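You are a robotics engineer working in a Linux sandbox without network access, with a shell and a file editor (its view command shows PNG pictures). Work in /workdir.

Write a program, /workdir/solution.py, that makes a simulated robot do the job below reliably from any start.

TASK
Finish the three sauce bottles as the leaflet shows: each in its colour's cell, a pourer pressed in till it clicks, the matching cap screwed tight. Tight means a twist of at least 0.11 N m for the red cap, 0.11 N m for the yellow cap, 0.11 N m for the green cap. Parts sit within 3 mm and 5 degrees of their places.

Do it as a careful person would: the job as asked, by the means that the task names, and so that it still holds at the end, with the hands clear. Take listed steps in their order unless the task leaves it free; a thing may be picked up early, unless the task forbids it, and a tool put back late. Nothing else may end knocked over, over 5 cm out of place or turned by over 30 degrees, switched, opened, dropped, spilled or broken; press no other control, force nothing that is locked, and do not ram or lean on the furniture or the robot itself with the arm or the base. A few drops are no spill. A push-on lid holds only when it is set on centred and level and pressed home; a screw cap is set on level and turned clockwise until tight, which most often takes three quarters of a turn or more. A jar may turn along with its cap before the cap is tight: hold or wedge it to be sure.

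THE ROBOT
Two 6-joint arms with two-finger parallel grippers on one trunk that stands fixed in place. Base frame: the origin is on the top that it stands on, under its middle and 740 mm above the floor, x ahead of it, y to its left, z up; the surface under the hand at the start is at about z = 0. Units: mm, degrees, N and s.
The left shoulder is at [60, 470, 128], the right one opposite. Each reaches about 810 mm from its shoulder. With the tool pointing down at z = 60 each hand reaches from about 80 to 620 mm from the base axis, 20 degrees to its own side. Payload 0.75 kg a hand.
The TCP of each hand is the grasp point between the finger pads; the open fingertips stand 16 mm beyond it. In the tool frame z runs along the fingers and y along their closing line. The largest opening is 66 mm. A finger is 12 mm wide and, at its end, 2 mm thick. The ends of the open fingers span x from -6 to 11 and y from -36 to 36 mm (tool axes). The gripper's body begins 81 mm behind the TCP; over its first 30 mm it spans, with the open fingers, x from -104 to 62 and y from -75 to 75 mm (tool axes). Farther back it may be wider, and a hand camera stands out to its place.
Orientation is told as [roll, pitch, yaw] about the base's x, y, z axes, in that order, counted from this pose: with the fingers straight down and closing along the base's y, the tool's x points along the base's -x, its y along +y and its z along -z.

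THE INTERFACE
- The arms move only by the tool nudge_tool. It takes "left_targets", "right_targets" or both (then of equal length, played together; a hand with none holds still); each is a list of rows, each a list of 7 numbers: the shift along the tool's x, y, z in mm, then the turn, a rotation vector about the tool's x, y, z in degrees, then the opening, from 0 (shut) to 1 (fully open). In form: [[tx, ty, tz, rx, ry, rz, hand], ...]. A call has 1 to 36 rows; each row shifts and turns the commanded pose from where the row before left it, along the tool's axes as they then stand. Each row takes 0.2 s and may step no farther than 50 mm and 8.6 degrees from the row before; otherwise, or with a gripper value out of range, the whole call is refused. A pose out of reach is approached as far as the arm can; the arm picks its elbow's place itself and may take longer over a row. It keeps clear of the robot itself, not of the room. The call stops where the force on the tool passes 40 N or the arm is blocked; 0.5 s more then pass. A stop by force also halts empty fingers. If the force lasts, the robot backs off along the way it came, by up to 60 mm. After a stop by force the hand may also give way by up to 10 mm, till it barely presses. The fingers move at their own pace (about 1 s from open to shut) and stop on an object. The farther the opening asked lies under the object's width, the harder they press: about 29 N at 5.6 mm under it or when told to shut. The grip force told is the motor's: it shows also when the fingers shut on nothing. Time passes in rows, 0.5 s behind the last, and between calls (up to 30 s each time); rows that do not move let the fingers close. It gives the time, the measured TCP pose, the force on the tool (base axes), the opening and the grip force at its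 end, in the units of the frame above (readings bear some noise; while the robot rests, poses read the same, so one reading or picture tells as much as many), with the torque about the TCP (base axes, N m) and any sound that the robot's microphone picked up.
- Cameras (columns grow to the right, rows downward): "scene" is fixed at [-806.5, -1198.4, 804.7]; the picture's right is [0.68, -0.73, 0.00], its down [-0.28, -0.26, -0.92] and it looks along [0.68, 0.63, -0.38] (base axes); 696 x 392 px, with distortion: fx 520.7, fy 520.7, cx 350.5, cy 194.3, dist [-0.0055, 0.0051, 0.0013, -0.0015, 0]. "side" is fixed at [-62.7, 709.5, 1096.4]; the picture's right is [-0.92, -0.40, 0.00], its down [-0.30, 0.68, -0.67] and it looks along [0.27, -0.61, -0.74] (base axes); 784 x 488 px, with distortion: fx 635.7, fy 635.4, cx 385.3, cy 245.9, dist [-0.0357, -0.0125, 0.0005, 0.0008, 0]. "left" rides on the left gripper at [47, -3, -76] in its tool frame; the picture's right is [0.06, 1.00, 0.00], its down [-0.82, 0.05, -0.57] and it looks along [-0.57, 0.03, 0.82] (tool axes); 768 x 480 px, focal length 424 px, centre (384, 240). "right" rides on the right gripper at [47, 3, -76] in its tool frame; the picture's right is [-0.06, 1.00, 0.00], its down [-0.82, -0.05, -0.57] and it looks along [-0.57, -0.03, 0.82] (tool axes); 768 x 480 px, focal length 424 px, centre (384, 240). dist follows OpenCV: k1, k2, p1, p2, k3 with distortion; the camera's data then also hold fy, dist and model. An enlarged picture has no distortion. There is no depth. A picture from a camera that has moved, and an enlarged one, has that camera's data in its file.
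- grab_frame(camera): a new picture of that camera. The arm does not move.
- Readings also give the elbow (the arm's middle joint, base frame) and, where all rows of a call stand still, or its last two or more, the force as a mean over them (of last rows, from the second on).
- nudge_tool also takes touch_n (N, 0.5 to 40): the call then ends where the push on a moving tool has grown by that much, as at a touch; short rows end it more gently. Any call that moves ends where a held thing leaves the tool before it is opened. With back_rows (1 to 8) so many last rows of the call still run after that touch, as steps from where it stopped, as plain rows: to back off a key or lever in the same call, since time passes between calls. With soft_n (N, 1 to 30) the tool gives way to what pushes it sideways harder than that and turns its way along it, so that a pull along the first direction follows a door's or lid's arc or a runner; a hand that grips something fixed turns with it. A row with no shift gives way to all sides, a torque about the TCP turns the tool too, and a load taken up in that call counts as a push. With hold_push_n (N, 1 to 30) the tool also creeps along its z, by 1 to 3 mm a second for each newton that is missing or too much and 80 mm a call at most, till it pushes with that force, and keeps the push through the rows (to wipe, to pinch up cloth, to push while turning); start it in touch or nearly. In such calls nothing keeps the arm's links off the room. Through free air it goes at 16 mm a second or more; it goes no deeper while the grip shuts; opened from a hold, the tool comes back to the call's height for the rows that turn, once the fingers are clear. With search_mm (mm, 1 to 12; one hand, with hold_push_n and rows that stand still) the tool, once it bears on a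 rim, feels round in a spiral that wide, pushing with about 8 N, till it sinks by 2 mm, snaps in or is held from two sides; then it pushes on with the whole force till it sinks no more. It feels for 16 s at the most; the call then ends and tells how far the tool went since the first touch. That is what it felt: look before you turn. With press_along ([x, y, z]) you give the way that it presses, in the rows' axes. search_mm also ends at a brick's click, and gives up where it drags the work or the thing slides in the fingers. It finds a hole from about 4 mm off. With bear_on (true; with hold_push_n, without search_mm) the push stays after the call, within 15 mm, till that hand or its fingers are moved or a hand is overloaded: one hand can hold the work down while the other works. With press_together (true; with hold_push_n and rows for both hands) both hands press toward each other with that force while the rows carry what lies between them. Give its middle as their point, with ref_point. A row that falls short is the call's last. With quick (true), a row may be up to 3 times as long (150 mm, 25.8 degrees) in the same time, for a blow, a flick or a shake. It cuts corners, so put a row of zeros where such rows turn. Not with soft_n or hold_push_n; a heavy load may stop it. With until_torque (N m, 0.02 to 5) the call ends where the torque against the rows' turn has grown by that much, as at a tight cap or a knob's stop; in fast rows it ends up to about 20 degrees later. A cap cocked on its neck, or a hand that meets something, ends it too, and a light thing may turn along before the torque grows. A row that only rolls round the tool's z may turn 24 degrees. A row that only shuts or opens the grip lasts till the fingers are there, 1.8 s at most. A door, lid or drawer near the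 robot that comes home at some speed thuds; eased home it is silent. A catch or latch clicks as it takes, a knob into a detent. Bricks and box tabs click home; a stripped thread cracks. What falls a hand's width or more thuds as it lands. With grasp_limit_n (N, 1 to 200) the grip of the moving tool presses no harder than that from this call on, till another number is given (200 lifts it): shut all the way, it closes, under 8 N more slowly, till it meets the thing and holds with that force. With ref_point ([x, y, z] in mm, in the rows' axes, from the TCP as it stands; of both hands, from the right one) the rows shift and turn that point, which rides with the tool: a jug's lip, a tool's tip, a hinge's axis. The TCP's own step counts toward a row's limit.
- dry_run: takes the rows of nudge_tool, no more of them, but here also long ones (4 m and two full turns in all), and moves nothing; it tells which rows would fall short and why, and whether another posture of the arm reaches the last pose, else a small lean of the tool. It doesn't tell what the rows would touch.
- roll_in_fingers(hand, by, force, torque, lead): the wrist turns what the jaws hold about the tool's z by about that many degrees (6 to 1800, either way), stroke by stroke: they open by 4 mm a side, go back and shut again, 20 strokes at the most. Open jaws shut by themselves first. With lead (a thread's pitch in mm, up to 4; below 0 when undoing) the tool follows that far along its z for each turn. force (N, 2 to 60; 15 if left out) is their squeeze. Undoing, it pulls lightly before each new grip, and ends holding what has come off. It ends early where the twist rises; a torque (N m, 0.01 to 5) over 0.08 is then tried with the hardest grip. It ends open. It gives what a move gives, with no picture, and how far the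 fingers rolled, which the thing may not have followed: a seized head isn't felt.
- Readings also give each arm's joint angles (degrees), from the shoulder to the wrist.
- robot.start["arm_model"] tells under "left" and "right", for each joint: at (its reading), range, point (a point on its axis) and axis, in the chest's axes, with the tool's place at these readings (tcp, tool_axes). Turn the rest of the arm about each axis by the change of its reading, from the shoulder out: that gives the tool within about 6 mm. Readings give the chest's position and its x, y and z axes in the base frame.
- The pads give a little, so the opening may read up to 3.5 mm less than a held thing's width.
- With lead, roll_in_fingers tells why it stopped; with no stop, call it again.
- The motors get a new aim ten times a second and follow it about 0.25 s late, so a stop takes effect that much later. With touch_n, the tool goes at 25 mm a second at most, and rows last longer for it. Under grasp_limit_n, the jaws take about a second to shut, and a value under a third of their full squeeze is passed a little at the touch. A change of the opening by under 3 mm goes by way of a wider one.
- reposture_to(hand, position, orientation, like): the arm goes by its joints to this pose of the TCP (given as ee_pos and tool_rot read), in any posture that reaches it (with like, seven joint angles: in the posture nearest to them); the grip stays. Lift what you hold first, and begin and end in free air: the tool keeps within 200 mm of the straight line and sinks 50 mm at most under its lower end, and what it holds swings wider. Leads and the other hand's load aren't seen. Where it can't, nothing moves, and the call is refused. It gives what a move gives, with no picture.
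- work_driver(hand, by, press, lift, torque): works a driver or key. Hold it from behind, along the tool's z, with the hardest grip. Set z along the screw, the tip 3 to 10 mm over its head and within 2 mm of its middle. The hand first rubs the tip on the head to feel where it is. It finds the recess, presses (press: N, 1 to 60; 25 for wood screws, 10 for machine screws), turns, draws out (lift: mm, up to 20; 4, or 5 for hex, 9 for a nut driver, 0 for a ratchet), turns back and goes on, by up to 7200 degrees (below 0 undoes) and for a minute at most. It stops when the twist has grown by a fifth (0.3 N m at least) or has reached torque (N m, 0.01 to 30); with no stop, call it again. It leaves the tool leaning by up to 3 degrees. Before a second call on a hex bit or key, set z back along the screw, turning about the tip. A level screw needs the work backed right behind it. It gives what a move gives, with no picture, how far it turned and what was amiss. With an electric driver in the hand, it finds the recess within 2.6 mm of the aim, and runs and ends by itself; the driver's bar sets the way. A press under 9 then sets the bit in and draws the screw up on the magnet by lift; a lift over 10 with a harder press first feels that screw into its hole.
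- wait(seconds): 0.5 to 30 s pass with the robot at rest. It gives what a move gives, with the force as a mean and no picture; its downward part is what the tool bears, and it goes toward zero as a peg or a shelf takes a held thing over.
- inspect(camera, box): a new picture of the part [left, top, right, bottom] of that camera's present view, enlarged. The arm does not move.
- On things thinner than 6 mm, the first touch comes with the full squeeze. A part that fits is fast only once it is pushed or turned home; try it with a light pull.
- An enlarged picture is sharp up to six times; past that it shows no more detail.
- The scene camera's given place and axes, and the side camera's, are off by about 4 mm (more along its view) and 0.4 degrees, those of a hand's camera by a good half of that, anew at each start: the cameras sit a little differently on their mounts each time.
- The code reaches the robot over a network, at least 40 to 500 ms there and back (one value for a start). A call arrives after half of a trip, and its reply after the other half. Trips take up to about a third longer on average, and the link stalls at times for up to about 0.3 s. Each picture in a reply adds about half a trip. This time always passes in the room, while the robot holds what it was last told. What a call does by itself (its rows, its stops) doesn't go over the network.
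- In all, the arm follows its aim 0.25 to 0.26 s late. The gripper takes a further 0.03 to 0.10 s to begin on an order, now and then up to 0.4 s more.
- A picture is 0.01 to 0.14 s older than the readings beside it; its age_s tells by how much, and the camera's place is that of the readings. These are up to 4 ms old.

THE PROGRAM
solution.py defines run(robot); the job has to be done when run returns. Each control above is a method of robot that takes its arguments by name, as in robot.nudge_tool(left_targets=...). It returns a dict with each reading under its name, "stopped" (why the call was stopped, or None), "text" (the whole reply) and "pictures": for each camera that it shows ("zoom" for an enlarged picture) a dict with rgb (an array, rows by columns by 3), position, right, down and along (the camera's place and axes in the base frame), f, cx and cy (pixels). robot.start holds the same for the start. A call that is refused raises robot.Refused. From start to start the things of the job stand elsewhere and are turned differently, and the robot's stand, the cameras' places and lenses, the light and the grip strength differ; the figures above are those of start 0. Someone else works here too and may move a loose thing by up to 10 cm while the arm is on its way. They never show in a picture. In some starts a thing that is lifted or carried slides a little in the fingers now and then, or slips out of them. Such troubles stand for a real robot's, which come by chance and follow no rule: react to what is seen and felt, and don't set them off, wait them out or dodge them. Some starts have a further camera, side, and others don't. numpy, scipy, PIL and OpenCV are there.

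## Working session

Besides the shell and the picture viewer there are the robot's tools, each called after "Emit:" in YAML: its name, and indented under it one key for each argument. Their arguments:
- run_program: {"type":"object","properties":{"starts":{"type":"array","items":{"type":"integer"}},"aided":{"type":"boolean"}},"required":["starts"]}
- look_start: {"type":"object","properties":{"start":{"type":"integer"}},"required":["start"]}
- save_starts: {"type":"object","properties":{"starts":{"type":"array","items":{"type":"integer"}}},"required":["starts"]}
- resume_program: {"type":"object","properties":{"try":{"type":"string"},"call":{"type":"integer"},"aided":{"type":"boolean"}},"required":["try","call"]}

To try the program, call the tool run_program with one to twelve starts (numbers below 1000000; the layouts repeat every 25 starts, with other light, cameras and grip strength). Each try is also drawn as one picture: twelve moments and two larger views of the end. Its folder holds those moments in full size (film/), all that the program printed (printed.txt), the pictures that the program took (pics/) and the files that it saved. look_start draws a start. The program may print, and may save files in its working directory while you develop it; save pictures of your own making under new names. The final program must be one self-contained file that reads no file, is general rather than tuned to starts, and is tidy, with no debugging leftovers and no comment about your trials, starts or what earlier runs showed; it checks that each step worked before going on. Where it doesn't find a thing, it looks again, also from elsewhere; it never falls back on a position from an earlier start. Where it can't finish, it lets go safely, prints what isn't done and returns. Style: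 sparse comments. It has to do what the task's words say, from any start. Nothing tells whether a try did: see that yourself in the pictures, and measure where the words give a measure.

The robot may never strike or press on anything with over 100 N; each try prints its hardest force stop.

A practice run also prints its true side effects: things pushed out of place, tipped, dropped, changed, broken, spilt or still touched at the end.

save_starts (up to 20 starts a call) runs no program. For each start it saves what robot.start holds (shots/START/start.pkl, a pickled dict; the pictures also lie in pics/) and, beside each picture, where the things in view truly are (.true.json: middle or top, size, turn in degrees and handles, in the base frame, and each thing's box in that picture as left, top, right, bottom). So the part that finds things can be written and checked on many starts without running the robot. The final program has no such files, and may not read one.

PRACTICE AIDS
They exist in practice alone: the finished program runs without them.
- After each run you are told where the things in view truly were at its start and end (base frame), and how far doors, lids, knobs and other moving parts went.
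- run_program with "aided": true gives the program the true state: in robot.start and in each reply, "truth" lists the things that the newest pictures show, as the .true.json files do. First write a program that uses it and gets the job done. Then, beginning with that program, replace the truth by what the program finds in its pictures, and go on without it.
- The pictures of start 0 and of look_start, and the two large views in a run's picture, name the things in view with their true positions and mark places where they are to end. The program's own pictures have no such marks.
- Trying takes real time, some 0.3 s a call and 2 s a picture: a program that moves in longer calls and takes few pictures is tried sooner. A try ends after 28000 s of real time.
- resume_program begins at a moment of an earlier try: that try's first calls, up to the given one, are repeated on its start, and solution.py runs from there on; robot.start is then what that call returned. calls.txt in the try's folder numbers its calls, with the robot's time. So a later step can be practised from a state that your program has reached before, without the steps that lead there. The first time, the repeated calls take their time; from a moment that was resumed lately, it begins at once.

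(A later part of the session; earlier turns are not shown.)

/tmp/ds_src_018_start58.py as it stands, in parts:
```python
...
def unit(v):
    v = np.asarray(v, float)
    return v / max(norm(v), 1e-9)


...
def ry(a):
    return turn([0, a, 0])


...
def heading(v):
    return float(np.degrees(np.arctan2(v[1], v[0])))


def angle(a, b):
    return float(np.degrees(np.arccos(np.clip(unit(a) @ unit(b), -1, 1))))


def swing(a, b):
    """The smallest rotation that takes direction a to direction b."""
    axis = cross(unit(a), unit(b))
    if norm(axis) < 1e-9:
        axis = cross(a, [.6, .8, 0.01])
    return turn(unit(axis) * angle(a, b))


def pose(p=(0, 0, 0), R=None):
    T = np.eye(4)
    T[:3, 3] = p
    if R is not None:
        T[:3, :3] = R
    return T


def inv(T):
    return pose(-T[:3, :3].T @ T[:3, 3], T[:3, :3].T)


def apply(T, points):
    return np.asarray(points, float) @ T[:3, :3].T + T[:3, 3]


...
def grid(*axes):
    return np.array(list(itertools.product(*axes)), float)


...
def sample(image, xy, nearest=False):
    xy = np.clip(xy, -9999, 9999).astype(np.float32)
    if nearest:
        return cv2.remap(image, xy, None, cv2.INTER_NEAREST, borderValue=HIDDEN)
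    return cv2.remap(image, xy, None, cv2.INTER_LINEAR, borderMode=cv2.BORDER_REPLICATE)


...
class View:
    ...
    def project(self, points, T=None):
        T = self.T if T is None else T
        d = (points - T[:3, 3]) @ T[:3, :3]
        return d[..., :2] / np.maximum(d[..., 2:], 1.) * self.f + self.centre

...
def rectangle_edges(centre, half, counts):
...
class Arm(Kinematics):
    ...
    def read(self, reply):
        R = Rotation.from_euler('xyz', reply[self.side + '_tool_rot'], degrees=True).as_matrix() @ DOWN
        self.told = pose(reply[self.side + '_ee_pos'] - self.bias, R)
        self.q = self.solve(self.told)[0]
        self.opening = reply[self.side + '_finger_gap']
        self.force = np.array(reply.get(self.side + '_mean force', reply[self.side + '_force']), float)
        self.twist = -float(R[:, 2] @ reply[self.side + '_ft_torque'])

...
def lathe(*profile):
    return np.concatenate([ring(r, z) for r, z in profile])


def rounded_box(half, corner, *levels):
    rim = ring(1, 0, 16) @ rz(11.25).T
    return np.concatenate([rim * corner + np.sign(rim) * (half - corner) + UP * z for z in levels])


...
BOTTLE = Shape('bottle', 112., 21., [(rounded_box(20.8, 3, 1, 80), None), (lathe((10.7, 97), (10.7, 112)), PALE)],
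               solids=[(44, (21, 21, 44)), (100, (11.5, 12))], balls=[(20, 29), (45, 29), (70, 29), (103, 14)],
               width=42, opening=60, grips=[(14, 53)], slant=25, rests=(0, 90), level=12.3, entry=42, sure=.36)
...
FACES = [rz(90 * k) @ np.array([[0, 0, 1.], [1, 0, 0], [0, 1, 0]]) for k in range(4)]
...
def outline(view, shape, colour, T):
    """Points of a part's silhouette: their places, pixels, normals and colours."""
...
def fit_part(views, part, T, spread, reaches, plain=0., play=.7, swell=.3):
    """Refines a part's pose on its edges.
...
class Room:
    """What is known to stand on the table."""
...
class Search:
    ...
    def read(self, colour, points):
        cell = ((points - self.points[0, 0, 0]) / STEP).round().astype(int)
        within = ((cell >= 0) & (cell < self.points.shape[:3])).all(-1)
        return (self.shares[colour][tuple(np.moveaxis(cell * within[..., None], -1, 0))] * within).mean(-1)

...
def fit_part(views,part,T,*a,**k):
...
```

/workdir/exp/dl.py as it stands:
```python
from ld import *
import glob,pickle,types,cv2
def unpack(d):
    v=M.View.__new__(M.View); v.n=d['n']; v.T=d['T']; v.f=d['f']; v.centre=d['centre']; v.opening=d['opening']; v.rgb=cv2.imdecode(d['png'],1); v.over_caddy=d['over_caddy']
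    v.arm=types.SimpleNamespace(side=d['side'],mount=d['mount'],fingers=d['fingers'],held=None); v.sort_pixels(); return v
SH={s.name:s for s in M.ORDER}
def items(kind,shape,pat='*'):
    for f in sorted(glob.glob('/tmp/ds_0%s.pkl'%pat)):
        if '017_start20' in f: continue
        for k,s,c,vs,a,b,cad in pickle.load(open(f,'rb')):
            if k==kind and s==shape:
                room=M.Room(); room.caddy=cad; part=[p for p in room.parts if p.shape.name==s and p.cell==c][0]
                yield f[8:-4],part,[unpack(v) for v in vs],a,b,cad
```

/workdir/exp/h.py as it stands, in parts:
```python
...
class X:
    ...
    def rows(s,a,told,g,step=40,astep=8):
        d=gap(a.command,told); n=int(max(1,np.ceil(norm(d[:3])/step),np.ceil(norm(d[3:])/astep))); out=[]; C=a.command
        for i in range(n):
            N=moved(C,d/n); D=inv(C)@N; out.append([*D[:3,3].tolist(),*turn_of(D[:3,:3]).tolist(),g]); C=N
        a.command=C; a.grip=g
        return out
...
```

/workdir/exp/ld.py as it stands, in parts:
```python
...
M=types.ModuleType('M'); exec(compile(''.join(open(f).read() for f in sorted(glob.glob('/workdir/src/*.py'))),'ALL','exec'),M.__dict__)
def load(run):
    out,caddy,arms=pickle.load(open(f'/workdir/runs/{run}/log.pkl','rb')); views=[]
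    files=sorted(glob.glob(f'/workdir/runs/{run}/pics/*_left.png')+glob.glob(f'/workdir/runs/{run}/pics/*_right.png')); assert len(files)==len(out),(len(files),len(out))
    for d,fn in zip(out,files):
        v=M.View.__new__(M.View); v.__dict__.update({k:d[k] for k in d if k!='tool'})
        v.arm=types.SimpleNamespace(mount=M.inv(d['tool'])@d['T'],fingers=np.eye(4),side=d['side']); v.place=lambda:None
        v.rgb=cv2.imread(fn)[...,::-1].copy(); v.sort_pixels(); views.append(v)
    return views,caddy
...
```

View /workdir/v/a.png

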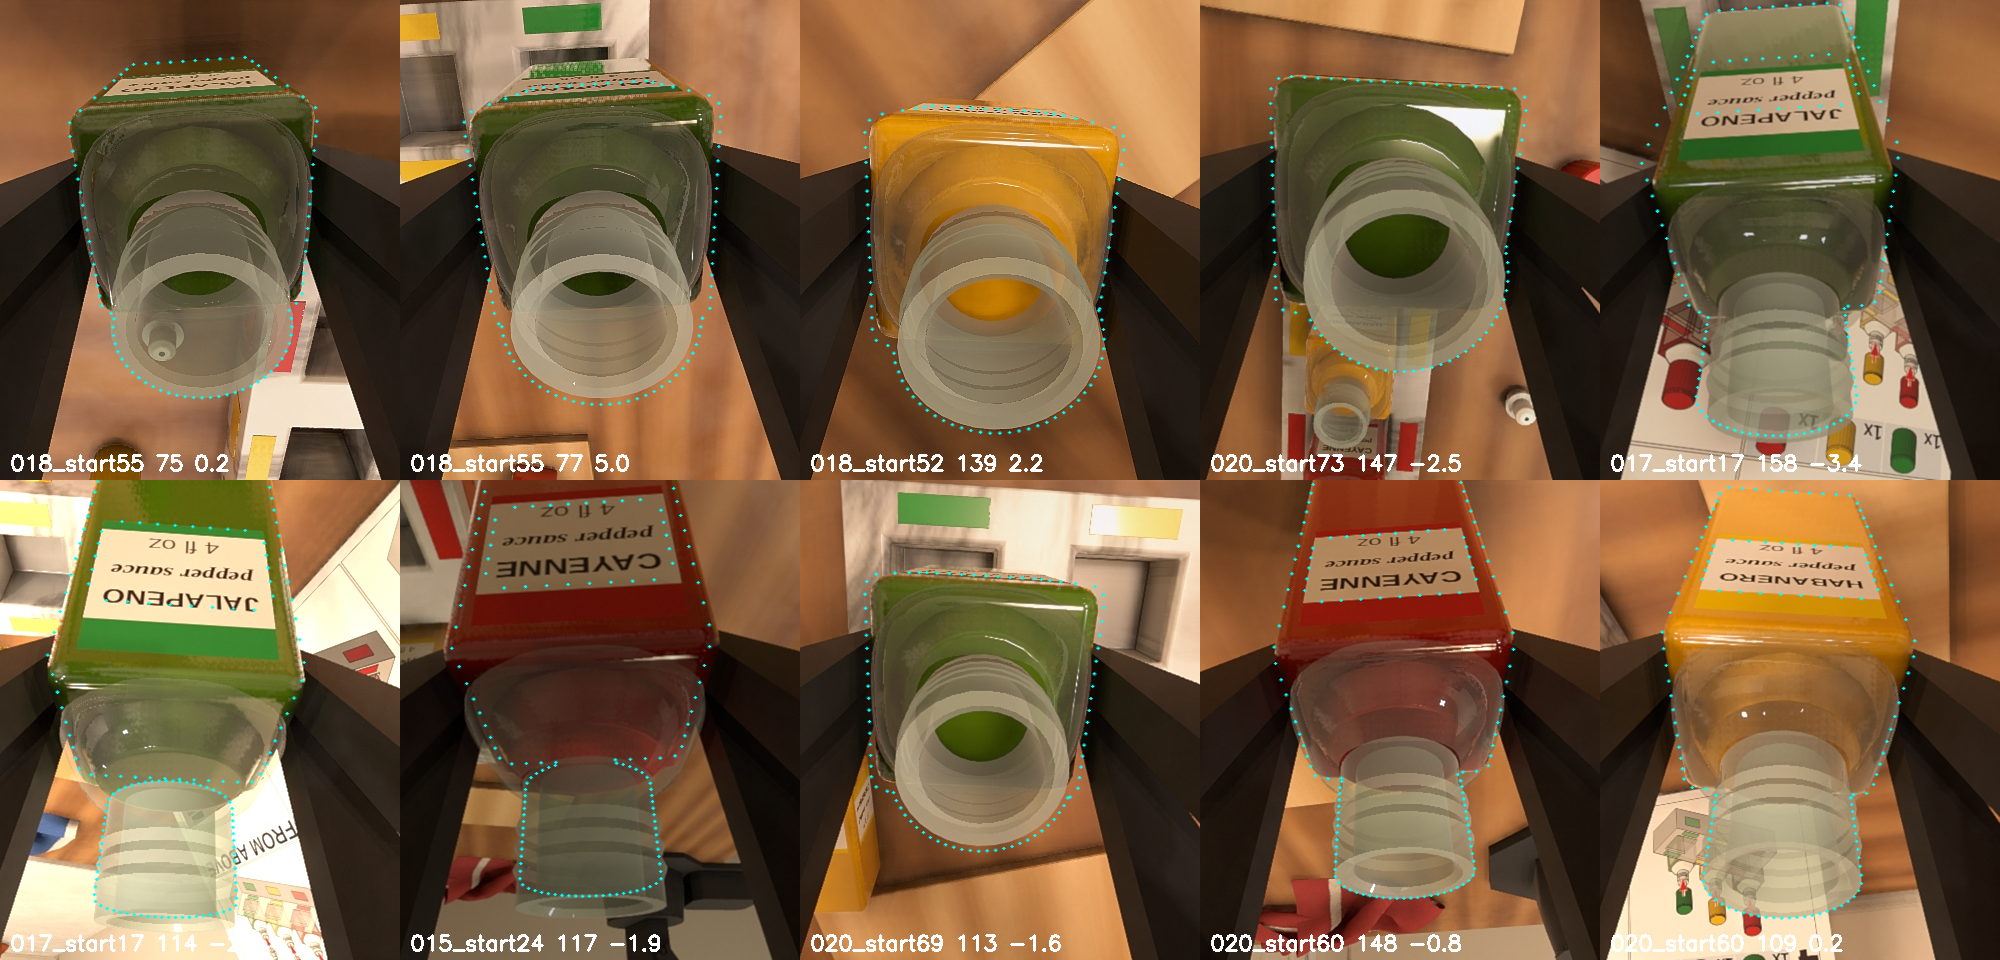

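```bash
cd /workdir && cat > exp/hc.py <<'E'
from dl import *
def seqs():
    for run,cell,cad,a,L in pickle.load(open('/tmp/hb.pkl','rb')):
        room=M.Room(); room.caddy=cad; part=[p for p in room.parts if p.shape is M.BOTTLE and p.cell==cell][0]
        yield run,part,a,L
def slant(a): return -np.degrees(np.arctan2(a[0,2],-a[2,2]))
def tool(d): return d['T']@M.inv(d['mount'])@d['fingers']
def err(d,hold,t): return M.angle((tool(d)@hold)[:3,2],M.UP)-t['tilt'] if t else np.nan
def dz(d,hold,t): return M.apply(tool(d)@hold,M.BOTTLE.middle)[2]-t['centre'][2] if t else np.nan
if __name__=='__main__':
    for run,part,a,L in seqs():
        e=np.array([err(d,a,t) for d,b,t in L]); f=np.array([err(d,b,t) for d,b,t in L]); z=np.array([dz(d,a,t) for d,b,t in L]); zf=np.array([dz(d,b,t) for d,b,t in L])
        if np.nanmax(abs(e))>1.3 or np.nanmax(abs(z))>2.5 or np.nanmax(abs(f))>1.3:
            print('%-12s %4d slant %4.0f'%(run,L[0][0]['n'],slant(a)),'| prior',' '.join('%4.1f'%x for x in e),'| dz',' '.join('%2.0f'%x for x in z),'| fit',' '.join('%4.1f'%x for x in f),'| dz',' '.join('%2.0f'%x for x in zf))
E
OMP_NUM_THREADS=1 python3 exp/hc.py 2>/dev/null
```

```text
015_start18   106 slant    7 | prior -0.0 -0.1 -0.5 -0.8  0.8 | dz -2 -2  3  3  3 | fit  0.4  0.1  0.1 -0.3  0.1 | dz -1  1  1  0  1
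015_start21    75 slant   -0 | prior -0.6  0.3  0.5  0.3  0.3 | dz  2  3  2  3  3 | fit -0.5  0.4  0.5  0.5  0.1 | dz  0  1  1  1  1
015_start21   163 slant  -60 | prior -0.7 -4.6 | dz  1  2 | fit -0.5 -0.3 | dz  1  1
015_start22    73 slant   -0 | prior  0.2  0.2 -0.5  0.6  0.4 | dz -0 -1  4  5  4 | fit  0.2  0.3 -0.4  0.3  0.4 | dz  1  0  1  1  0
015_start22   111 slant   -0 | prior  0.4  0.4  0.8  0.3 -1.0 | dz 25 24 24 25 24 | fit  0.4  0.4  0.8  0.3 -1.0 | dz 25 24 24 25 24
015_start22   165 slant  -53 | prior -0.8 -1.4 | dz -2 -0 | fit -2.5 -3.3 | dz -4  0
015_start22   185 slant   -0 | prior  0.7  0.7  0.4  0.1  0.1 | dz -0 -1  4  4  4 | fit  0.2  0.2  0.3 -0.0  0.1 | dz  1  1  1  0  1
015_start24   110 slant   23 | prior  0.2  0.2  0.5 -0.2 -0.1 | dz -0  0  1  0  1 | fit  0.1 -0.0  1.7 -1.9 -1.5 | dz -3 -3 -3 -4 -4
015_start24   218 slant   -0 | prior  0.6  0.6  1.2 -0.8  1.1 | dz -1 -1  3  2  2 | fit  0.3  0.1  0.3  0.2  0.4 | dz  2  2  2  1  1
015_start6    102 slant   -0 | prior  0.5  0.5 -0.6  0.5 -0.9 | dz -3 -2 -3 -2 -3 | fit  0.5  0.5 -0.6  0.5 -0.9 | dz -3 -2 -3 -2 -3
015_start6    139 slant  -53 | prior  0.9  0.3 | dz -0  0 | fit -2.8 -3.7 | dz -1 -2
016_start15   109 slant   -0 | prior  0.6  0.3 | dz -3 -2 | fit  0.3 -0.1 | dz  0  1
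016_start15   131 slant   -0 | prior -0.4  0.5 -0.3 -0.3  0.2 | dz  1 -0  2  3  2 | fit -0.7  0.2  0.1 -0.3  0.1 | dz -0 -1  2  2  1
016_start15   164 slant   60 | prior -0.9 -2.4 | dz -2 -0 | fit -0.8 -2.3 | dz -1  0
016_start16   125 slant   53 | prior  0.1 -2.0 | dz  1  3 | fit -0.8  1.3 | dz  0  2
016_start16   178 slant   -0 | prior  0.1  0.1  0.1  0.3  0.5 -0.1 | dz  0  0  5  5  5  5 | fit  0.0  0.1  0.0  1.5 -0.2 -0.6 | dz  0  1 -0  1  0  0
016_start19    78 slant   -0 | prior  0.4  0.4  0.4  0.7 -0.7 | dz -1 -0  4  4  4 | fit  1.0  1.1  0.3  0.7 -0.6 | dz -0  0  1  1  1
016_start23   108 slant  -15 | prior -0.3 -0.3  0.0  0.5 -0.1 | dz -2 -2 -2 -3 -3 | fit -0.6 -0.7 -1.6  1.7 -1.5 | dz  2  2  2  1  1
017_start10   141 slant   15 | prior -0.5 -0.5 -0.0  0.2  0.6 | dz -1 -1  4  3  4 | fit -0.3 -0.0  0.8  0.5  0.6 | dz  0  0  5 -0  0
017_start17   111 slant   23 | prior -0.2 -0.2  0.3 -0.0  0.3 | dz  1 -0 -0 -0 -0 | fit  1.1  1.6 -2.8 -2.5 -2.9 | dz -2 -2 -2 -2 -3
017_start17   143 slant    7 | prior  0.4  0.4 -0.0  1.3 -1.8 -3.4  1.0 -2.9 -3.9 | dz -3 -4 -4  1  1  2  2  1  1 | fit  0.4  0.4 -0.0  1.3 -1.8 -3.4  1.0 -2.9 -3.9 | dz -3 -4 -4  1  1  2  2  1  1
018_start50   155 slant   -0 | prior  0.3  0.3  0.2  0.6  0.7 | dz -2 -3 -2 -3 -2 | fit  0.4  0.3 -0.4  0.1  0.1 | dz  1  0  1  0  1
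018_start51   143 slant   -0 | prior -0.2 -0.3  0.3  0.1 -0.4 | dz -2 -3 -3 -2 -3 | fit -0.4 -0.5  0.2  0.0 -0.3 | dz  1  1  0  1  1
018_start52   106 slant    7 | prior  0.5  0.5 -0.8  0.6  1.0 | dz  9  9 14 15 15 | fit  0.4  0.4  0.1  0.6  0.2 | dz  1  1  0  0  1
018_start52   139 slant  -15 | prior  0.8  0.7  0.2 -0.0 -0.3  0.5  0.2  0.3  0.4  0.3  1.7 | dz -3 -3 -3 -3 -4 -3 -3 -3 -4 -4 -3 | fit  2.2  2.4 -1.5 -1.8 -1.7 -1.6 -1.9 -1.7 -1.2 -2.7 -0.7 | dz  3  3  2  2  2  2  2  2  2  2  1
018_start52   194 slant   -0 | prior -0.4 -0.5 -0.1 -0.6  0.2 | dz -1 -1  4  5  4 | fit -0.4 -0.5  0.1 -0.4  0.3 | dz  0 -0  1  1  0
018_start53   139 slant  -98 | prior -0.6 -0.5 | dz -2 -1 | fit -1.4 -1.5 | dz -1 -1
018_start53   160 slant  -45 | prior -0.6 -0.1 | dz -0 -0 | fit  1.8  1.2 | dz  2  3
018_start55    74 slant   -7 | prior  0.4  0.4 -0.4  0.4 -0.3 -7.5 -6.9 -7.1  6.9 | dz -1 -2 -2 -2 -2 -3 -3 -3 -3 | fit  0.2  0.2  5.0  6.1 -5.8 -6.7  0.2 -0.1  0.2 | dz  0  0  4  4  3  3  0  0  1
018_start55   173 slant   -0 | prior -0.3 -0.3 -0.1  0.1  0.4 | dz  1 -0 -0 -0  5 | fit -0.6 -0.7 -0.2  0.3  0.1 | dz  1  1  1  0  0
018_start56   142 slant  -53 | prior  0.6 -0.3 | dz -0 -1 | fit -4.1 -4.4 | dz -2 -1
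018_start57    73 slant   23 | prior  0.6  0.6  0.7  0.3 -0.1 | dz -0  0  0  0  0 | fit  0.5  0.8 -0.7 -0.3 -1.3 | dz -0  1  0  0 -3
018_start57   172 slant  -45 | prior -0.3 -0.4 | dz -0  0 | fit -1.7 -2.0 | dz -1  3
018_start59    70 slant   -0 | prior  0.4  0.3  0.3 -0.1  0.2 | dz -3 -2 -1  1  0 | fit  0.5  0.4  0.5  0.1  0.4 | dz  0  1 -0  1  1
018_start59   172 slant  -53 | prior -0.4  0.2 | dz  1  1 | fit -5.9 -4.7 | dz -1  1
018_start61   162 slant   -0 | prior  0.0 -0.0  0.3  0.5  0.5 | dz -2 -3 -2 -2 -1 | fit -0.5 -0.4  0.3  0.4  0.2 | dz  1  0  0  1  1
018_start62   109 slant   23 | prior  0.1  0.0 -1.8 -0.4  2.1 | dz  0  0  5  4  5 | fit -0.6 -0.8  1.3  1.7 -0.8 | dz -1 -1 -0 -0  0
018_start62   167 slant   -0 | prior  0.5  0.5  0.2  0.7  0.0 | dz 15 15 16 15 16 | fit  0.3  0.4 -0.4  0.7  0.2 | dz  1  0  1  0  1
020_start59    68 slant   -0 | prior -0.1 -0.2 -0.5  0.1  0.2 | dz -0 -1 -1  5  4 | fit -0.0 -0.2 -0.3  1.0 -0.3 | dz  1  0  1  2  1
020_start59   183 slant  -53 | prior -0.7 -0.3 | dz -0  1 | fit -5.6 -5.0 | dz -1  1
020_start60   147 slant   15 | prior  0.0  0.0 -0.3 -0.1  1.8 | dz -1 -1 -1 -1  3 | fit -0.8 -0.8  0.8 -0.5  0.3 | dz  0  1  0  1  1
020_start64   111 slant   23 | prior -0.9 -0.9 -1.2 -0.9 -0.7 | dz -1 -1 -0  0 -0 | fit -2.0 -2.0 -2.2 -1.9 -1.6 | dz -5 -6 -4 -4 -4
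020_start64   163 slant  -45 | prior -1.4 -0.5 | dz  0 -1 | fit -1.4  0.1 | dz  0  2
020_start65    75 slant   -0 | prior -0.4  0.5  0.1  0.0  0.2 | dz -3 -2 -1 -2 -2 | fit -0.6  0.2  0.5  0.3  0.4 | dz -0  0  1  0  0
020_start65   164 slant   60 | prior -0.7 -0.2 | dz  3 -0 | fit -1.2 -0.7 | dz -2  0
020_start66   107 slant   -0 | prior  0.1  0.1 -0.4  0.3  0.2 | dz -0 -1 -1 -0  6 | fit  0.2  0.4 -0.4  1.1 -0.3 | dz  1  0  1  1  1
020_start66   144 slant   -0 | prior  0.5  0.4  0.5 -0.3  0.7 | dz -2 -1 -2 -2 -3 | fit  0.3  0.3  0.0 -0.2  0.2 | dz -1 -0  0  1 -0
020_start68    69 slant   -0 | prior  0.1  0.1 -0.1 -0.6  0.9 | dz -1 -0  7  7  7 | fit  0.2  0.2  0.2 -0.1  0.2 | dz  0  1  1  1  1
020_start68   147 slant  -60 | prior -0.5  2.9 | dz -1  0 | fit -0.3  2.2 | dz -0  0
020_start68   168 slant  -45 | prior  0.4 -0.1 | dz  0  0 | fit -1.8 -1.5 | dz -1  0
020_start68   188 slant   -0 | prior  0.2  0.1  0.1 -0.6  0.3 | dz -0  0 -0  1  4 | fit  0.2  0.2  0.0 -0.4  0.4 | dz  0  1  1  1  1
020_start69   108 slant  -15 | prior  0.6  0.5  0.5 -1.4 -1.4 | dz -2 -2 -2  4  4 | fit  0.5  0.5  0.6 -1.6 -1.6 | dz  2  1  2  4  3
020_start69   187 slant   -0 | prior  0.5  0.4 -0.1  0.1  0.1 | dz -0 -1  0  4  4 | fit  0.4  0.3  0.1  0.1  0.2 | dz  0 -0  1  0  0
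020_start72   110 slant   -0 | prior  0.6  0.5  0.2 -0.3 -0.1 | dz -2 -1 -1 -2  3 | fit  0.1  0.2 -0.2 -0.5 -0.4 | dz  0  0  1  0  0
020_start72   203 slant   -0 | prior  0.7  0.7  0.6  0.7  0.4 | dz -4 -3 -4 -3  3 | fit  0.4  0.3  0.5  0.4  0.2 | dz  0  1  0  1  1
020_start73   144 slant  -15 | prior -0.4 -0.5 -0.3  0.4 -0.5 -0.2 -0.6  0.2  0.2 -0.1 | dz -2 -1 -1 -2 -1 -1 -1 -2 -2 -1 | fit  0.1  0.3 -2.5  2.8  0.0 -0.8 -1.5  0.8  1.0 -0.9 | dz -1 -1  3  2  0  0 -0  1  0  1
```

```bash
cd /workdir && cat > exp/hd.py <<'E'
from hc import *
import time, warnings; warnings.simplefilter('ignore')
from multiprocessing import Pool
UP=M.UP
def watch(view,part,hold,P):
    tool,best,new=view.tool,.3,hold
    down=M.unit(-tool[2,:3]*[1,0,1]); axes=np.kron(np.eye(2),tool[:3,:3]@M.swing(UP,down)); sh=0
    for slide,pitch in M.grid(P['slides'],P['pitches']):
        slid=int(bool(slide or pitch))
        sp=(P['x'],.4,P['z']+slid*P['zs'],.4,P['p']+bool(pitch)*P['pp'],.6)
        fit=M.fit_part([view],part,tool@M.pose(down*slide,M.ry(pitch))@hold,axes*sp,(3,2,1.5,1,1)[1-slid:],.5,swell=P['swell'])
        merit=fit['share']-P['cs']*bool(slide)-P['cp']*bool(pitch) if fit else 0
        if merit>best: best,new,sh=merit,M.inv(tool)@fit['T'],fit['share']
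    return new,sh
BASE=dict(slides=(0,3,6,10,-4),pitches=(0,),x=.25,z=.5,zs=.5,p=.1,pp=.5,swell=1.5,cs=.04,cp=.1)
def one(args):
    (run,part,a,L),P=args; hold=a; out=[]
    for d,b,t in L:
        hold,sh=(b,0) if P is None else watch(unpack(d),part,hold,P); out.append((err(d,hold,t),dz(d,hold,t),sh))
    return np.array(out)
def ev(S,P,name,show=False):
    with Pool(2) as p: R=p.map(one,[(s,P) for s in S],4)
    line=name.ljust(28)
    for lo,hi in ((0,3),(3,30),(30,200)):
        A=np.concatenate([r for r,s in zip(R,S) if lo<=abs(slant(s[2]))<hi]); A=A[~np.isnan(A[:,0])]; z=A[:,1]-.6
        line+='| p rms %.2f >1.5 %2d z rms %.2f >2.5 %2d sh %.2f '%(np.sqrt(np.mean(A[:,0]**2)),(abs(A[:,0])>1.5).sum(),np.sqrt(np.mean(np.clip(z,-6,6)**2)),(abs(z)>2.5).sum(),A[:,2].mean())
    print(line,flush=True)
    if show:
        for r,(run,part,a,L) in zip(R,S):
            if np.nanmax(abs(r[:,0]))>1.5 or np.nanmax(abs(r[:,1]-.6))>2.7: print('   %-12s %4d slant %4.0f'%(run,L[0][0]['n'],slant(a)),'| p',' '.join('%4.1f'%x for x in r[:,0]),'| dz',' '.join('%2.0f'%x for x in r[:,1]),'| sh',' '.join('%.2f'%x for x in r[:,2]))
    return R
S=list(seqs())
if __name__=='__main__':
    ev(S,None,'recorded')
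    for arg in sys.argv[1:]:
        ev(S,dict(BASE,**eval('dict(%s)'%arg.rstrip('!'))),arg,arg.endswith('!'))
E
time OMP_NUM_THREADS=1 python3 exp/hd.py 'p=.1!' 'p=.1,swell=.3' 'p=.03,swell=.3' 'p=.1,swell=.3,x=.15' 'p=.2,swell=.3'
```

```text
Traceback (most recent call last):
  File "/workdir/exp/hd.py", line 34, in <module>
    ev(S,None,'recorded')
    ~~^^^^^^^^^^^^^^^^^^^
  File "/workdir/exp/hd.py", line 22, in ev
    with Pool(2) as p: R=p.map(one,[(s,P) for s in S],4)
                         ~~~~~^^^^^^^^^^^^^^^^^^^^^^^^^^
_pickle.PicklingError: Can't pickle <class 'M.Part'>: import of module 'M' failed

real	0m1.052s
user	0m0.581s
sys	0m0.330s
```

```bash
cd /workdir && python3 - <<'E'
s=open('exp/hd.py').read()
s=s.replace("(run,part,a,L),P=args;","k,P=args; run,part,a,L=S[k];").replace("[(s,P) for s in S],4","[(k,P) for k in range(len(S))],4")
open('exp/hd.py','w').write(s)
E
time OMP_NUM_THREADS=1 python3 exp/hd.py 'p=.1!' 'p=.1,swell=.3' 'p=.03,swell=.3' 'p=.1,swell=.3,x=.15' 'p=.2,swell=.3'
```

```text
recorded                    | p rms 0.38 >1.5  1 z rms 0.91 >2.5 13 sh 0.00 | p rms 1.41 >1.5 37 z rms 1.66 >2.5 25 sh 0.00 | p rms 1.70 >1.5 17 z rms 1.33 >2.5  2 sh 0.00 
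p=.1!                       | p rms 0.36 >1.5  0 z rms 0.77 >2.5  5 sh 0.51 | p rms 1.29 >1.5 15 z rms 1.53 >2.5 17 sh 0.41 | p rms 0.87 >1.5  4 z rms 1.19 >2.5  3 sh 0.42 
   015_start21   163 slant  -60 | p -0.6 -4.8 | dz  1  2 | sh 0.51 0.00
   015_start22   111 slant   -0 | p  0.4  0.4  0.8  0.3 -1.0 | dz 25 24 24 25 24 | sh 0.00 0.00 0.00 0.00 0.00
   015_start22   165 slant  -53 | p -0.8 -1.4 | dz -2  0 | sh 0.34 0.34
   015_start24   110 slant   23 | p  0.3  0.2  0.3 -0.3 -0.2 | dz -5 -4 -4 -5 -4 | sh 0.35 0.41 0.43 0.43 0.41
   016_start15   164 slant   60 | p -1.0 -2.5 | dz -2  0 | sh 0.37 0.40
   016_start16   125 slant   53 | p  0.0 -2.0 | dz  0  4 | sh 0.44 0.00
   017_start10   141 slant   15 | p -0.5 -0.5 -0.2  0.1  0.6 | dz  0  0  5 -0  0 | sh 0.47 0.50 0.00 0.52 0.48
   017_start17   143 slant    7 | p  0.4  0.4 -0.0  1.5 -1.6 -3.2  1.2 -2.8 -3.8 | dz -3 -4 -4  2  2  3  3  2  3 | sh 0.00 0.00 0.00 0.31 0.00 0.00 0.00 0.31 0.00
   018_start52   139 slant  -15 | p  0.8  0.8  0.1 -0.1 -0.1  0.6  0.3  0.3  0.4  0.3  1.6 | dz  2  1  1  1  0  1  1  1  0  0  0 | sh 0.46 0.47 0.54 0.51 0.52 0.36 0.49 0.54 0.53 0.38 0.35
   018_start55    74 slant   -7 | p  0.3  0.3 -0.3  0.3 -0.3 -7.5 -7.0 -7.2  7.0 | dz  0  0 -0  0  0 -1  4  4  5 | sh 0.54 0.54 0.42 0.51 0.50 0.00 0.36 0.32 0.00
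   018_start57    73 slant   23 | p  0.6  0.4  0.6  0.3 -0.4 | dz  0  1  1  1 -4 | sh 0.34 0.33 0.00 0.42 0.40
   018_start62   109 slant   23 | p  0.1  0.0 -1.8 -0.4  2.0 | dz  0  0  5  4 -0 | sh 0.00 0.00 0.00 0.00 0.34
   020_start60   147 slant   15 | p -0.0 -0.1 -0.1 -0.3  1.5 | dz  1  1  0  1  1 | sh 0.50 0.53 0.38 0.51 0.47
   020_start64   111 slant   23 | p -0.7 -0.8 -1.3 -1.1 -1.2 | dz -0 -1 -0 -3 -4 | sh 0.40 0.40 0.35 0.42 0.42
   020_start68   147 slant  -60 | p -0.4  2.9 | dz -0  0 | sh 0.53 0.34
   020_start69   108 slant  -15 | p  0.6  0.4  0.4 -1.5 -1.7 | dz -0 -0  0  3  3 | sh 0.39 0.40 0.42 0.48 0.53
   020_start69   164 slant  -45 | p -0.4 -0.4 | dz  2 -6 | sh 0.51 0.53
p=.1,swell=.3               | p rms 0.35 >1.5  0 z rms 0.81 >2.5  7 sh 0.51 | p rms 1.29 >1.5 13 z rms 1.38 >2.5 14 sh 0.39 | p rms 0.88 >1.5  4 z rms 1.19 >2.5  3 sh 0.39 
p=.03,swell=.3              | p rms 0.39 >1.5  0 z rms 0.83 >2.5  8 sh 0.49 | p rms 1.30 >1.5 12 z rms 1.43 >2.5 14 sh 0.38 | p rms 0.88 >1.5  4 z rms 1.01 >2.5  2 sh 0.38 
p=.1,swell=.3,x=.15         | p rms 0.35 >1.5  0 z rms 0.82 >2.5  8 sh 0.49 | p rms 1.29 >1.5 12 z rms 1.53 >2.5 18 sh 0.36 | p rms 0.86 >1.5  4 z rms 0.98 >2.5  2 sh 0.36 
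p=.2,swell=.3               | p rms 0.35 >1.5  0 z rms 0.77 >2.5  5 sh 0.52 | p rms 1.32 >1.5 11 z rms 1.34 >2.5 14 sh 0.40 | p rms 0.89 >1.5  4 z rms 1.00 >2.5  2 sh 0.41 
real	3m46.290s
user	6m48.025s
sys	0m33.099s
```

```bash
cd /workdir && cat > exp/he.py <<'E'
from hc import *
S=list(seqs()); ims=[]
for r,n,k in [('015_start24',110,0),('017_start17',111,0),('018_start57',73,0),('018_start62',109,0)]:
    run,part,a,L=[s for s in S if s[0]==r and s[3][0][0]['n']==n][0]; d,b,t=L[k]; v=unpack(d)
    im=cv2.resize(v.rgb[:,200:600,::-1],None,fx=1.25,fy=1.25,interpolation=cv2.INTER_CUBIC)
    for q in M.outline(v,part.shape,part.colour,v.tool@a)[1]: q=(q-[200,0]+.5)*1.25-.5; cv2.circle(im,(int(q[0]*16),int(q[1]*16)),16,(255,255,0),-1,16,4)
    ims.append(im); print(a[:3,3],t, v.f)
cv2.imwrite('/workdir/v/a.png',np.hstack(ims))
E
python3 exp/he.py
```

```text
[30.11  0.   66.02] {'name': 'red sauce bottle', 'centre': [253.0, 135.0, 76.0], 'size': [42.0, 42.0, 112.0], 'yaw': -91.0, 'tilt': 1, 'foot_top_z': [19.0, 132.0]} 424.5
[28.15  0.   63.83] {'name': 'green sauce bottle', 'centre': [333.0, 129.0, 84.0], 'size': [42.0, 42.0, 112.0], 'yaw': 27.0, 'tilt': 1, 'foot_top_z': [28.0, 141.0]} 424.5
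[26.51  0.   66.01] {'name': 'yellow sauce bottle', 'centre': [268.0, 171.0, 119.0], 'size': [42.0, 42.0, 112.0], 'yaw': 12.0, 'tilt': 0, 'foot_top_z': [62.0, 175.0]} 424.5
[29.19  0.   63.84] {'name': 'yellow sauce bottle', 'centre': [281.0, 117.0, 117.0], 'size': [42.0, 42.0, 112.0], 'yaw': -87.0, 'tilt': 1, 'foot_top_z': [60.0, 173.0]} 424.5
```

View /workdir/v/a.png

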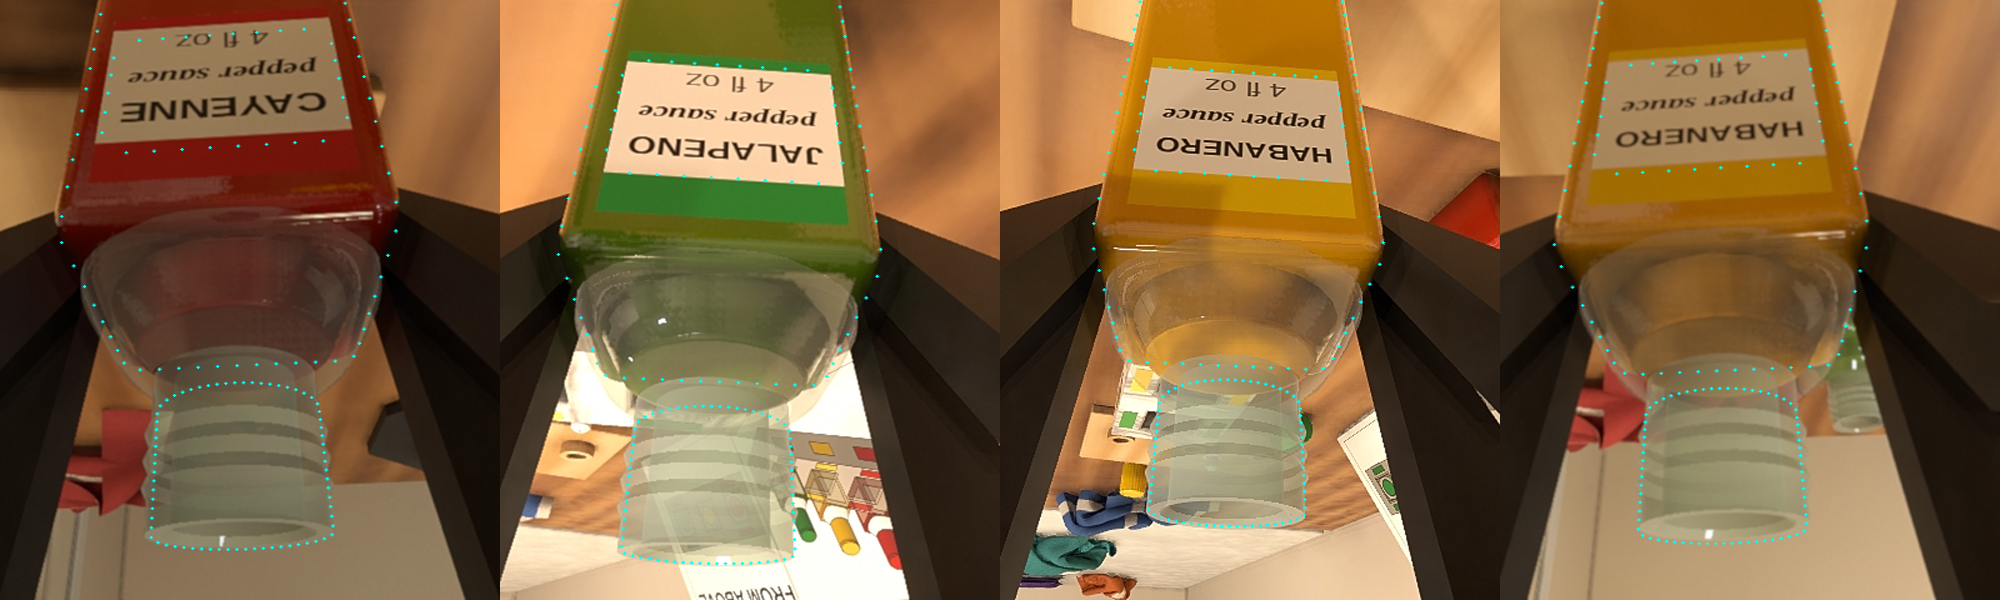

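```bash
cd /workdir && cat > exp/hg.py <<'E'
from hc import *
S=list(seqs()); rows=[]
for run,part,a,L in S:
    if not -3<slant(a)<30: continue
    d,b,t=L[0]; v=unpack(d)
    if not t: continue
    T=v.tool@(a if slant(a)>10 else b)
    k=max(range(4),key=lambda k:(v.T[:3,3]-T[:3,3])@(T[:3,:3]@M.FACES[k][:,2])); F=T@M.pose(R=M.FACES[k])
    g=np.stack(np.meshgrid(np.arange(-22,22,.1),np.arange(35,80,.1)),-1); P=np.concatenate([g,np.full((*g.shape[:2],1),21.2)],-1)
    im=M.sample(v.rgb,v.project(M.apply(F,P))).astype(np.float32)
    lab=(np.log((im.max(2)+10)/(im.min(2)+10))<.65)&(im.max(2)>60)
    lab=cv2.morphologyEx(lab.astype(np.uint8),cv2.MORPH_CLOSE,np.ones((35,35),np.uint8)); lab=cv2.morphologyEx(lab,cv2.MORPH_OPEN,np.ones((25,25),np.uint8))
    n,cc=cv2.connectedComponents(lab); m=cc==cc[220,220]
    if not lab[220,220]: continue
    xs=np.flatnonzero(m[150:290].mean(0)>.5); ys=np.flatnonzero(m[:,120:320].mean(1)>.5)
    if not len(xs) or not len(ys): continue
    face=round((M.heading(F[:3,2])-t['yaw'])/90)%4
    rows.append((face,part.cell,slant(a),(xs[-1]-xs[0]+1)*.05,(xs[-1]+xs[0])*.05-22,(ys[-1]-ys[0]+1)*.05,(ys[-1]+ys[0])*.05+35))
    if slant(a)>10: print(run,d['n'],np.array(rows[-1]))
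A=np.array(rows)
for f in range(4):
    B=A[A[:,0]==f]; print(f,len(B),np.median(B[:,3:],0),np.percentile(B[:,3],[15,85]),np.percentile(B[:,5],[15,85]),np.percentile(B[:,6],[15,85]))
E
python3 exp/hg.py
```

```text
015_start24 110 [ 0.    1.   22.5  16.7   0.15 12.7  54.35]
017_start10 141 [ 2.    1.   15.   16.15  0.2  11.95 56.5 ]
017_start17 72 [ 2.    1.   15.   16.2   0.15 12.15 58.  ]
017_start17 111 [ 1.    3.   22.5  16.15 -0.1  12.4  57.05]
017_start17 192 [ 2.    2.   15.   15.8  -0.05 11.9  58.05]
018_start57 73 [ 1.    2.   22.5  16.1  -0.25 12.05 57.  ]
018_start62 109 [ 0.    2.   22.5  16.2   0.05 12.1  55.45]
020_start60 147 [ 2.    1.   15.   16.15  0.2  12.1  57.55]
020_start64 77 [ 3.    3.   15.   16.1  -0.15 12.25 58.5 ]
020_start64 111 [ 2.    1.   22.5  16.35 -0.3  12.7  56.65]
0 32 [16.15  0.   12.5  56.55] [16.   16.41] [12.18 13.09] [56.2 56.7]
1 29 [16.1   0.   12.45 56.55] [15.95 16.24] [12.06 13.29] [56.35 57.25]
2 35 [16.15  0.   12.4  56.5 ] [16.   16.25] [12.06 12.9 ] [56.3  56.84]
3 25 [16.1   0.   12.25 56.5 ] [16.   16.25] [12.08 12.66] [56.2  56.82]
```

```bash
cd /workdir && python3 - <<'E'
s=open('exp/hd.py').read()
s=s.replace("    with Pool(2) as p:","""    if P:
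        M.BOTTLE.pieces[1]=(M.lathe(*P.get('neck',((10.7,97),(10.7,112)))),M.PALE)
        M.BOTTLE.pieces[0]=(M.rounded_box(*P.get('box',(20.8,3,1,80))),None)
        M.LABEL_AT,M.LABEL_OUT=M.rectangle_edges((0,56.6,21.2),(16.15,12.3),P.get('lab',(8,5)))
    with Pool(2) as p:""")
s=s.replace("S=list(seqs())","S=list(seqs()); S=[s for k,s in enumerate(S) if (abs(slant(s[2]))>3 or k%3==0) and (s[0],s[3][0][0]['n']) not in (('015_start22',111),('018_start55',74),('017_start17',143))]")
s=s.replace("p=.1,pp=.5,swell=1.5","p=.15,pp=.5,swell=.5")
open('exp/hd.py','w').write(s)
E
time OMP_NUM_THREADS=1 python3 exp/hd.py 'p=.15' 'neck=((10,93.5),(10.7,97),(10.7,112))' 'neck=((10,93.5),(10.7,97),(10.7,112)),lab=(20,12)' 'lab=(20,12)' 'neck=((10,93.5),(10.7,97),(10.7,112)),lab=(20,12),x=.5' 'neck=((10,93.5),(10.7,97),(10.7,112)),lab=(20,12),box=(21,3,1,80)' 'neck=((10,93.5),(10.7,97),(10.7,112)),lab=(20,12),box=(20.8,3,1,79)' 'neck=((10,93.5),(10.7,97),(10.7,112)),lab=(20,12),box=(20.8,3,1,81)' 'neck=((10,93.5),(10.5,97),(10.5,112)),lab=(20,12)' 'neck=((10,93.5),(10.9,97),(10.9,112)),lab=(20,12)' | sed 's/neck=//'
```

```text
recorded                    | p rms 0.38 >1.5  0 z rms 0.77 >2.5  5 sh 0.00 | p rms 1.02 >1.5 29 z rms 1.57 >2.5 19 sh 0.00 | p rms 1.70 >1.5 17 z rms 1.33 >2.5  2 sh 0.00 
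p=.15                       | p rms 0.33 >1.5  0 z rms 0.49 >2.5  0 sh 0.53 | p rms 0.55 >1.5  4 z rms 1.31 >2.5 12 sh 0.43 | p rms 0.88 >1.5  4 z rms 1.06 >2.5  3 sh 0.42 
((10,93.5),(10.7,97),(10.7,112))| p rms 0.33 >1.5  0 z rms 0.49 >2.5  0 sh 0.53 | p rms 0.55 >1.5  4 z rms 1.10 >2.5  6 sh 0.44 | p rms 0.88 >1.5  4 z rms 1.04 >2.5  2 sh 0.41 
((10,93.5),(10.7,97),(10.7,112)),lab=(20,12)| p rms 0.32 >1.5  0 z rms 0.49 >2.5  0 sh 0.62 | p rms 0.52 >1.5  2 z rms 0.69 >2.5  0 sh 0.54 | p rms 0.88 >1.5  4 z rms 1.04 >2.5  1 sh 0.47 
lab=(20,12)                 | p rms 0.33 >1.5  0 z rms 0.49 >2.5  0 sh 0.62 | p rms 0.50 >1.5  2 z rms 0.65 >2.5  0 sh 0.53 | p rms 0.85 >1.5  4 z rms 1.06 >2.5  3 sh 0.47 
((10,93.5),(10.7,97),(10.7,112)),lab=(20,12),x=.5| p rms 0.32 >1.5  0 z rms 0.49 >2.5  0 sh 0.62 | p rms 0.50 >1.5  2 z rms 0.66 >2.5  0 sh 0.55 | p rms 0.88 >1.5  4 z rms 1.07 >2.5  4 sh 0.49 
((10,93.5),(10.7,97),(10.7,112)),lab=(20,12),box=(21,3,1,80)| p rms 0.37 >1.5  0 z rms 0.50 >2.5  0 sh 0.58 | p rms 0.51 >1.5  2 z rms 0.83 >2.5  3 sh 0.50 | p rms 0.88 >1.5  4 z rms 1.18 >2.5  3 sh 0.43 
((10,93.5),(10.7,97),(10.7,112)),lab=(20,12),box=(20.8,3,1,79)| p rms 0.32 >1.5  0 z rms 0.47 >2.5  0 sh 0.64 | p rms 0.51 >1.5  2 z rms 0.64 >2.5  0 sh 0.56 | p rms 0.86 >1.5  4 z rms 1.02 >2.5  1 sh 0.49 
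((10,93.5),(10.7,97),(10.7,112)),lab=(20,12),box=(20.8,3,1,81)| p rms 0.33 >1.5  0 z rms 0.48 >2.5  0 sh 0.62 | p rms 0.50 >1.5  0 z rms 0.72 >2.5  1 sh 0.53 | p rms 0.88 >1.5  4 z rms 1.19 >2.5  2 sh 0.44 
((10,93.5),(10.5,97),(10.5,112)),lab=(20,12)| p rms 0.34 >1.5  0 z rms 0.47 >2.5  0 sh 0.58 | p rms 0.52 >1.5  2 z rms 0.85 >2.5  4 sh 0.50 | p rms 0.89 >1.5  4 z rms 1.03 >2.5  0 sh 0.41 
((10,93.5),(10.9,97),(10.9,112)),lab=(20,12)| p rms 0.31 >1.5  0 z rms 0.58 >2.5  0 sh 0.64 | p rms 0.51 >1.5  2 z rms 0.76 >2.5  0 sh 0.57 | p rms 0.83 >1.5  4 z rms 1.07 >2.5  1 sh 0.51 
real	4m9.776s
user	7m55.130s
sys	0m1.608s
```

```bash
cd /workdir && sed -i "s/S=list(seqs()); S=\[s for k,s in enumerate(S) if (abs(slant(s\[2\]))>3 or k%3==0) and .*/S=list(seqs()); S=[s for k,s in enumerate(S) if (abs(slant(s[2]))>3 or k%4==0)]/; s/P.get('lab',(8,5))/P.get('lab',(20,12))/" exp/hd.py && time OMP_NUM_THREADS=1 python3 exp/hd.py 'pitches=(0,-3,3,-7,7),cp=.1,pp=.85!' 'pitches=(0,-3,3,-7,7),cp=.06,pp=.85!' 'pitches=(0,-3,3,-7,7),cp=.06,pp=.35!'
```

```text
recorded                    | p rms 0.36 >1.5  0 z rms 0.59 >2.5  0 sh 0.00 | p rms 1.41 >1.5 37 z rms 1.66 >2.5 25 sh 0.00 | p rms 1.70 >1.5 17 z rms 1.33 >2.5  2 sh 0.00 
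pitches=(0,-3,3,-7,7),cp=.1,pp=.85!| p rms 0.33 >1.5  0 z rms 0.47 >2.5  0 sh 0.61 | p rms 0.64 >1.5  6 z rms 1.40 >2.5  9 sh 0.54 | p rms 1.05 >1.5  6 z rms 0.96 >2.5  1 sh 0.50 
   015_start21   163 slant  -60 | p -0.6 -4.6 | dz  1  2 | sh 0.63 0.00
   015_start6    139 slant  -53 | p  0.8 -3.8 | dz  0 -1 | sh 0.36 0.51
   016_start15   164 slant   60 | p -0.9 -2.2 | dz -2  1 | sh 0.37 0.39
   016_start23   108 slant  -15 | p -0.4 -0.4 -1.8  2.1 -1.4 | dz  1  1  1  0  1 | sh 0.52 0.48 0.58 0.55 0.55
   017_start17   143 slant    7 | p  0.4  0.4 -0.0  0.7 -1.4 -1.6 -1.4 -1.9 -1.7 | dz -3 -4 -4  8  7  8  8  7  8 | sh 0.00 0.00 0.00 0.43 0.37 0.41 0.39 0.43 0.37
   018_start52   139 slant  -15 | p  0.8  0.8  0.2  0.0  0.0 -0.3  0.0  0.0  0.3 -2.7 -0.8 | dz  2  1  1  1  0  1  1  0  0  2  1 | sh 0.48 0.49 0.54 0.53 0.50 0.49 0.55 0.56 0.52 0.49 0.59
   018_start53   160 slant  -45 | p -0.6  1.8 | dz -0  1 | sh 0.46 0.55
   018_start55   148 slant  -53 | p  0.3 -0.2 | dz  0 -2 | sh 0.00 0.42
   018_start56   142 slant  -53 | p  0.6 -4.4 | dz  0 -1 | sh 0.34 0.41
   018_start57   172 slant  -45 | p -1.4 -1.6 | dz -1  1 | sh 0.50 0.48
pitches=(0,-3,3,-7,7),cp=.06,pp=.85!| p rms 0.33 >1.5  0 z rms 0.47 >2.5  0 sh 0.61 | p rms 0.77 >1.5 14 z rms 1.40 >2.5  9 sh 0.54 | p rms 1.57 >1.5 10 z rms 1.03 >2.5  0 sh 0.51 
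   015_start21   163 slant  -60 | p -0.6 -4.6 | dz  1  2 | sh 0.63 0.00
   015_start22   165 slant  -53 | p  5.2  4.6 | dz -2 -0 | sh 0.39 0.00
   015_start6    139 slant  -53 | p  0.8 -3.8 | dz  0 -1 | sh 0.36 0.51
   016_start15   164 slant   60 | p -0.9 -2.2 | dz -2  1 | sh 0.37 0.39
   016_start23   108 slant  -15 | p -0.4 -0.4 -1.8  2.1 -1.4 | dz  1  1  1  0  1 | sh 0.52 0.48 0.58 0.55 0.55
   017_start17   143 slant    7 | p  0.4  0.4 -0.0  0.7 -1.4 -1.6 -1.4 -1.9 -1.7 | dz -3 -4 -4  8  7  8  8  7  8 | sh 0.00 0.00 0.00 0.43 0.37 0.41 0.39 0.43 0.37
   018_start52   139 slant  -15 | p  2.6  2.6 -1.5 -1.7 -1.4 -0.7 -1.6 -1.5 -0.5 -2.0 -0.4 | dz  2  2  1  1  1  2  1  1  2  2  1 | sh 0.55 0.57 0.58 0.52 0.55 0.58 0.58 0.56 0.59 0.62 0.55
   018_start53   160 slant  -45 | p  1.7 -1.4 | dz  2 -0 | sh 0.52 0.45
   018_start55    74 slant   -7 | p  0.3  0.3  1.0  2.1 -2.1 -0.5  0.1 -0.0  0.2 | dz  0  0  1  1  0  1  0  0  0 | sh 0.54 0.54 0.52 0.44 0.45 0.62 0.68 0.65 0.60
   018_start56   142 slant  -53 | p -4.3 -4.4 | dz -1 -1 | sh 0.42 0.41
   020_start75   144 slant  -45 | p  5.2  4.5 | dz -1 -2 | sh 0.42 0.31
pitches=(0,-3,3,-7,7),cp=.06,pp=.35!| p rms 0.33 >1.5  0 z rms 0.47 >2.5  0 sh 0.61 | p rms 0.81 >1.5 15 z rms 1.38 >2.5  9 sh 0.54 | p rms 1.18 >1.5  8 z rms 0.95 >2.5  0 sh 0.50 
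   015_start21   163 slant  -60 | p -0.6 -4.6 | dz  1  2 | sh 0.63 0.00
   015_start22   165 slant  -53 | p  5.5 -2.9 | dz -2  1 | sh 0.39 0.37
   015_start6    139 slant  -53 | p  0.8 -4.3 | dz  0 -1 | sh 0.36 0.44
   016_start15   164 slant   60 | p -0.9 -2.2 | dz -2  1 | sh 0.37 0.39
   016_start23   108 slant  -15 | p  0.9  0.9 -1.7  2.1 -1.3 | dz  2  2  1  0  1 | sh 0.55 0.56 0.58 0.54 0.54
   017_start17   143 slant    7 | p  0.4  0.4 -0.0  0.7 -1.4 -1.2 -1.5 -1.5 -1.1 | dz -3 -4 -4  8  7  7  7  5  6 | sh 0.00 0.00 0.00 0.43 0.37 0.40 0.40 0.41 0.37
   018_start52   139 slant  -15 | p  2.8  2.7 -1.6 -1.8 -1.3  0.6 -1.5 -1.5 -1.3 -1.7 -0.2 | dz  3  2  1  1  1  3  2  1  1  1  1 | sh 0.56 0.59 0.55 0.53 0.55 0.49 0.55 0.56 0.48 0.46 0.60
   018_start53   160 slant  -45 | p  1.8 -1.4 | dz  2 -0 | sh 0.53 0.44
   018_start55    74 slant   -7 | p  0.3  0.3  1.2  2.3 -2.3 -0.8 -0.0 -0.1  0.1 | dz  0  0  1  1  0  1  0  0  0 | sh 0.54 0.54 0.50 0.46 0.46 0.61 0.67 0.64 0.60
   018_start57   172 slant  -45 | p -1.6 -1.9 | dz -1  1 | sh 0.50 0.42
   020_start69   108 slant  -15 | p  1.8  1.8  1.7 -0.4 -0.3 | dz  1  1  2  3  3 | sh 0.59 0.60 0.57 0.56 0.54
   020_start73   144 slant  -15 | p  1.0  0.8 -1.1  1.6 -1.3  1.1  0.4 -0.3  1.5  1.1 | dz -1 -0  2  1  2  2  1  1  1  1 | sh 0.41 0.40 0.53 0.49 0.54 0.49 0.54 0.54 0.50 0.55
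real	5m54.289s
user	11m12.905s
sys	0m1.175s
```

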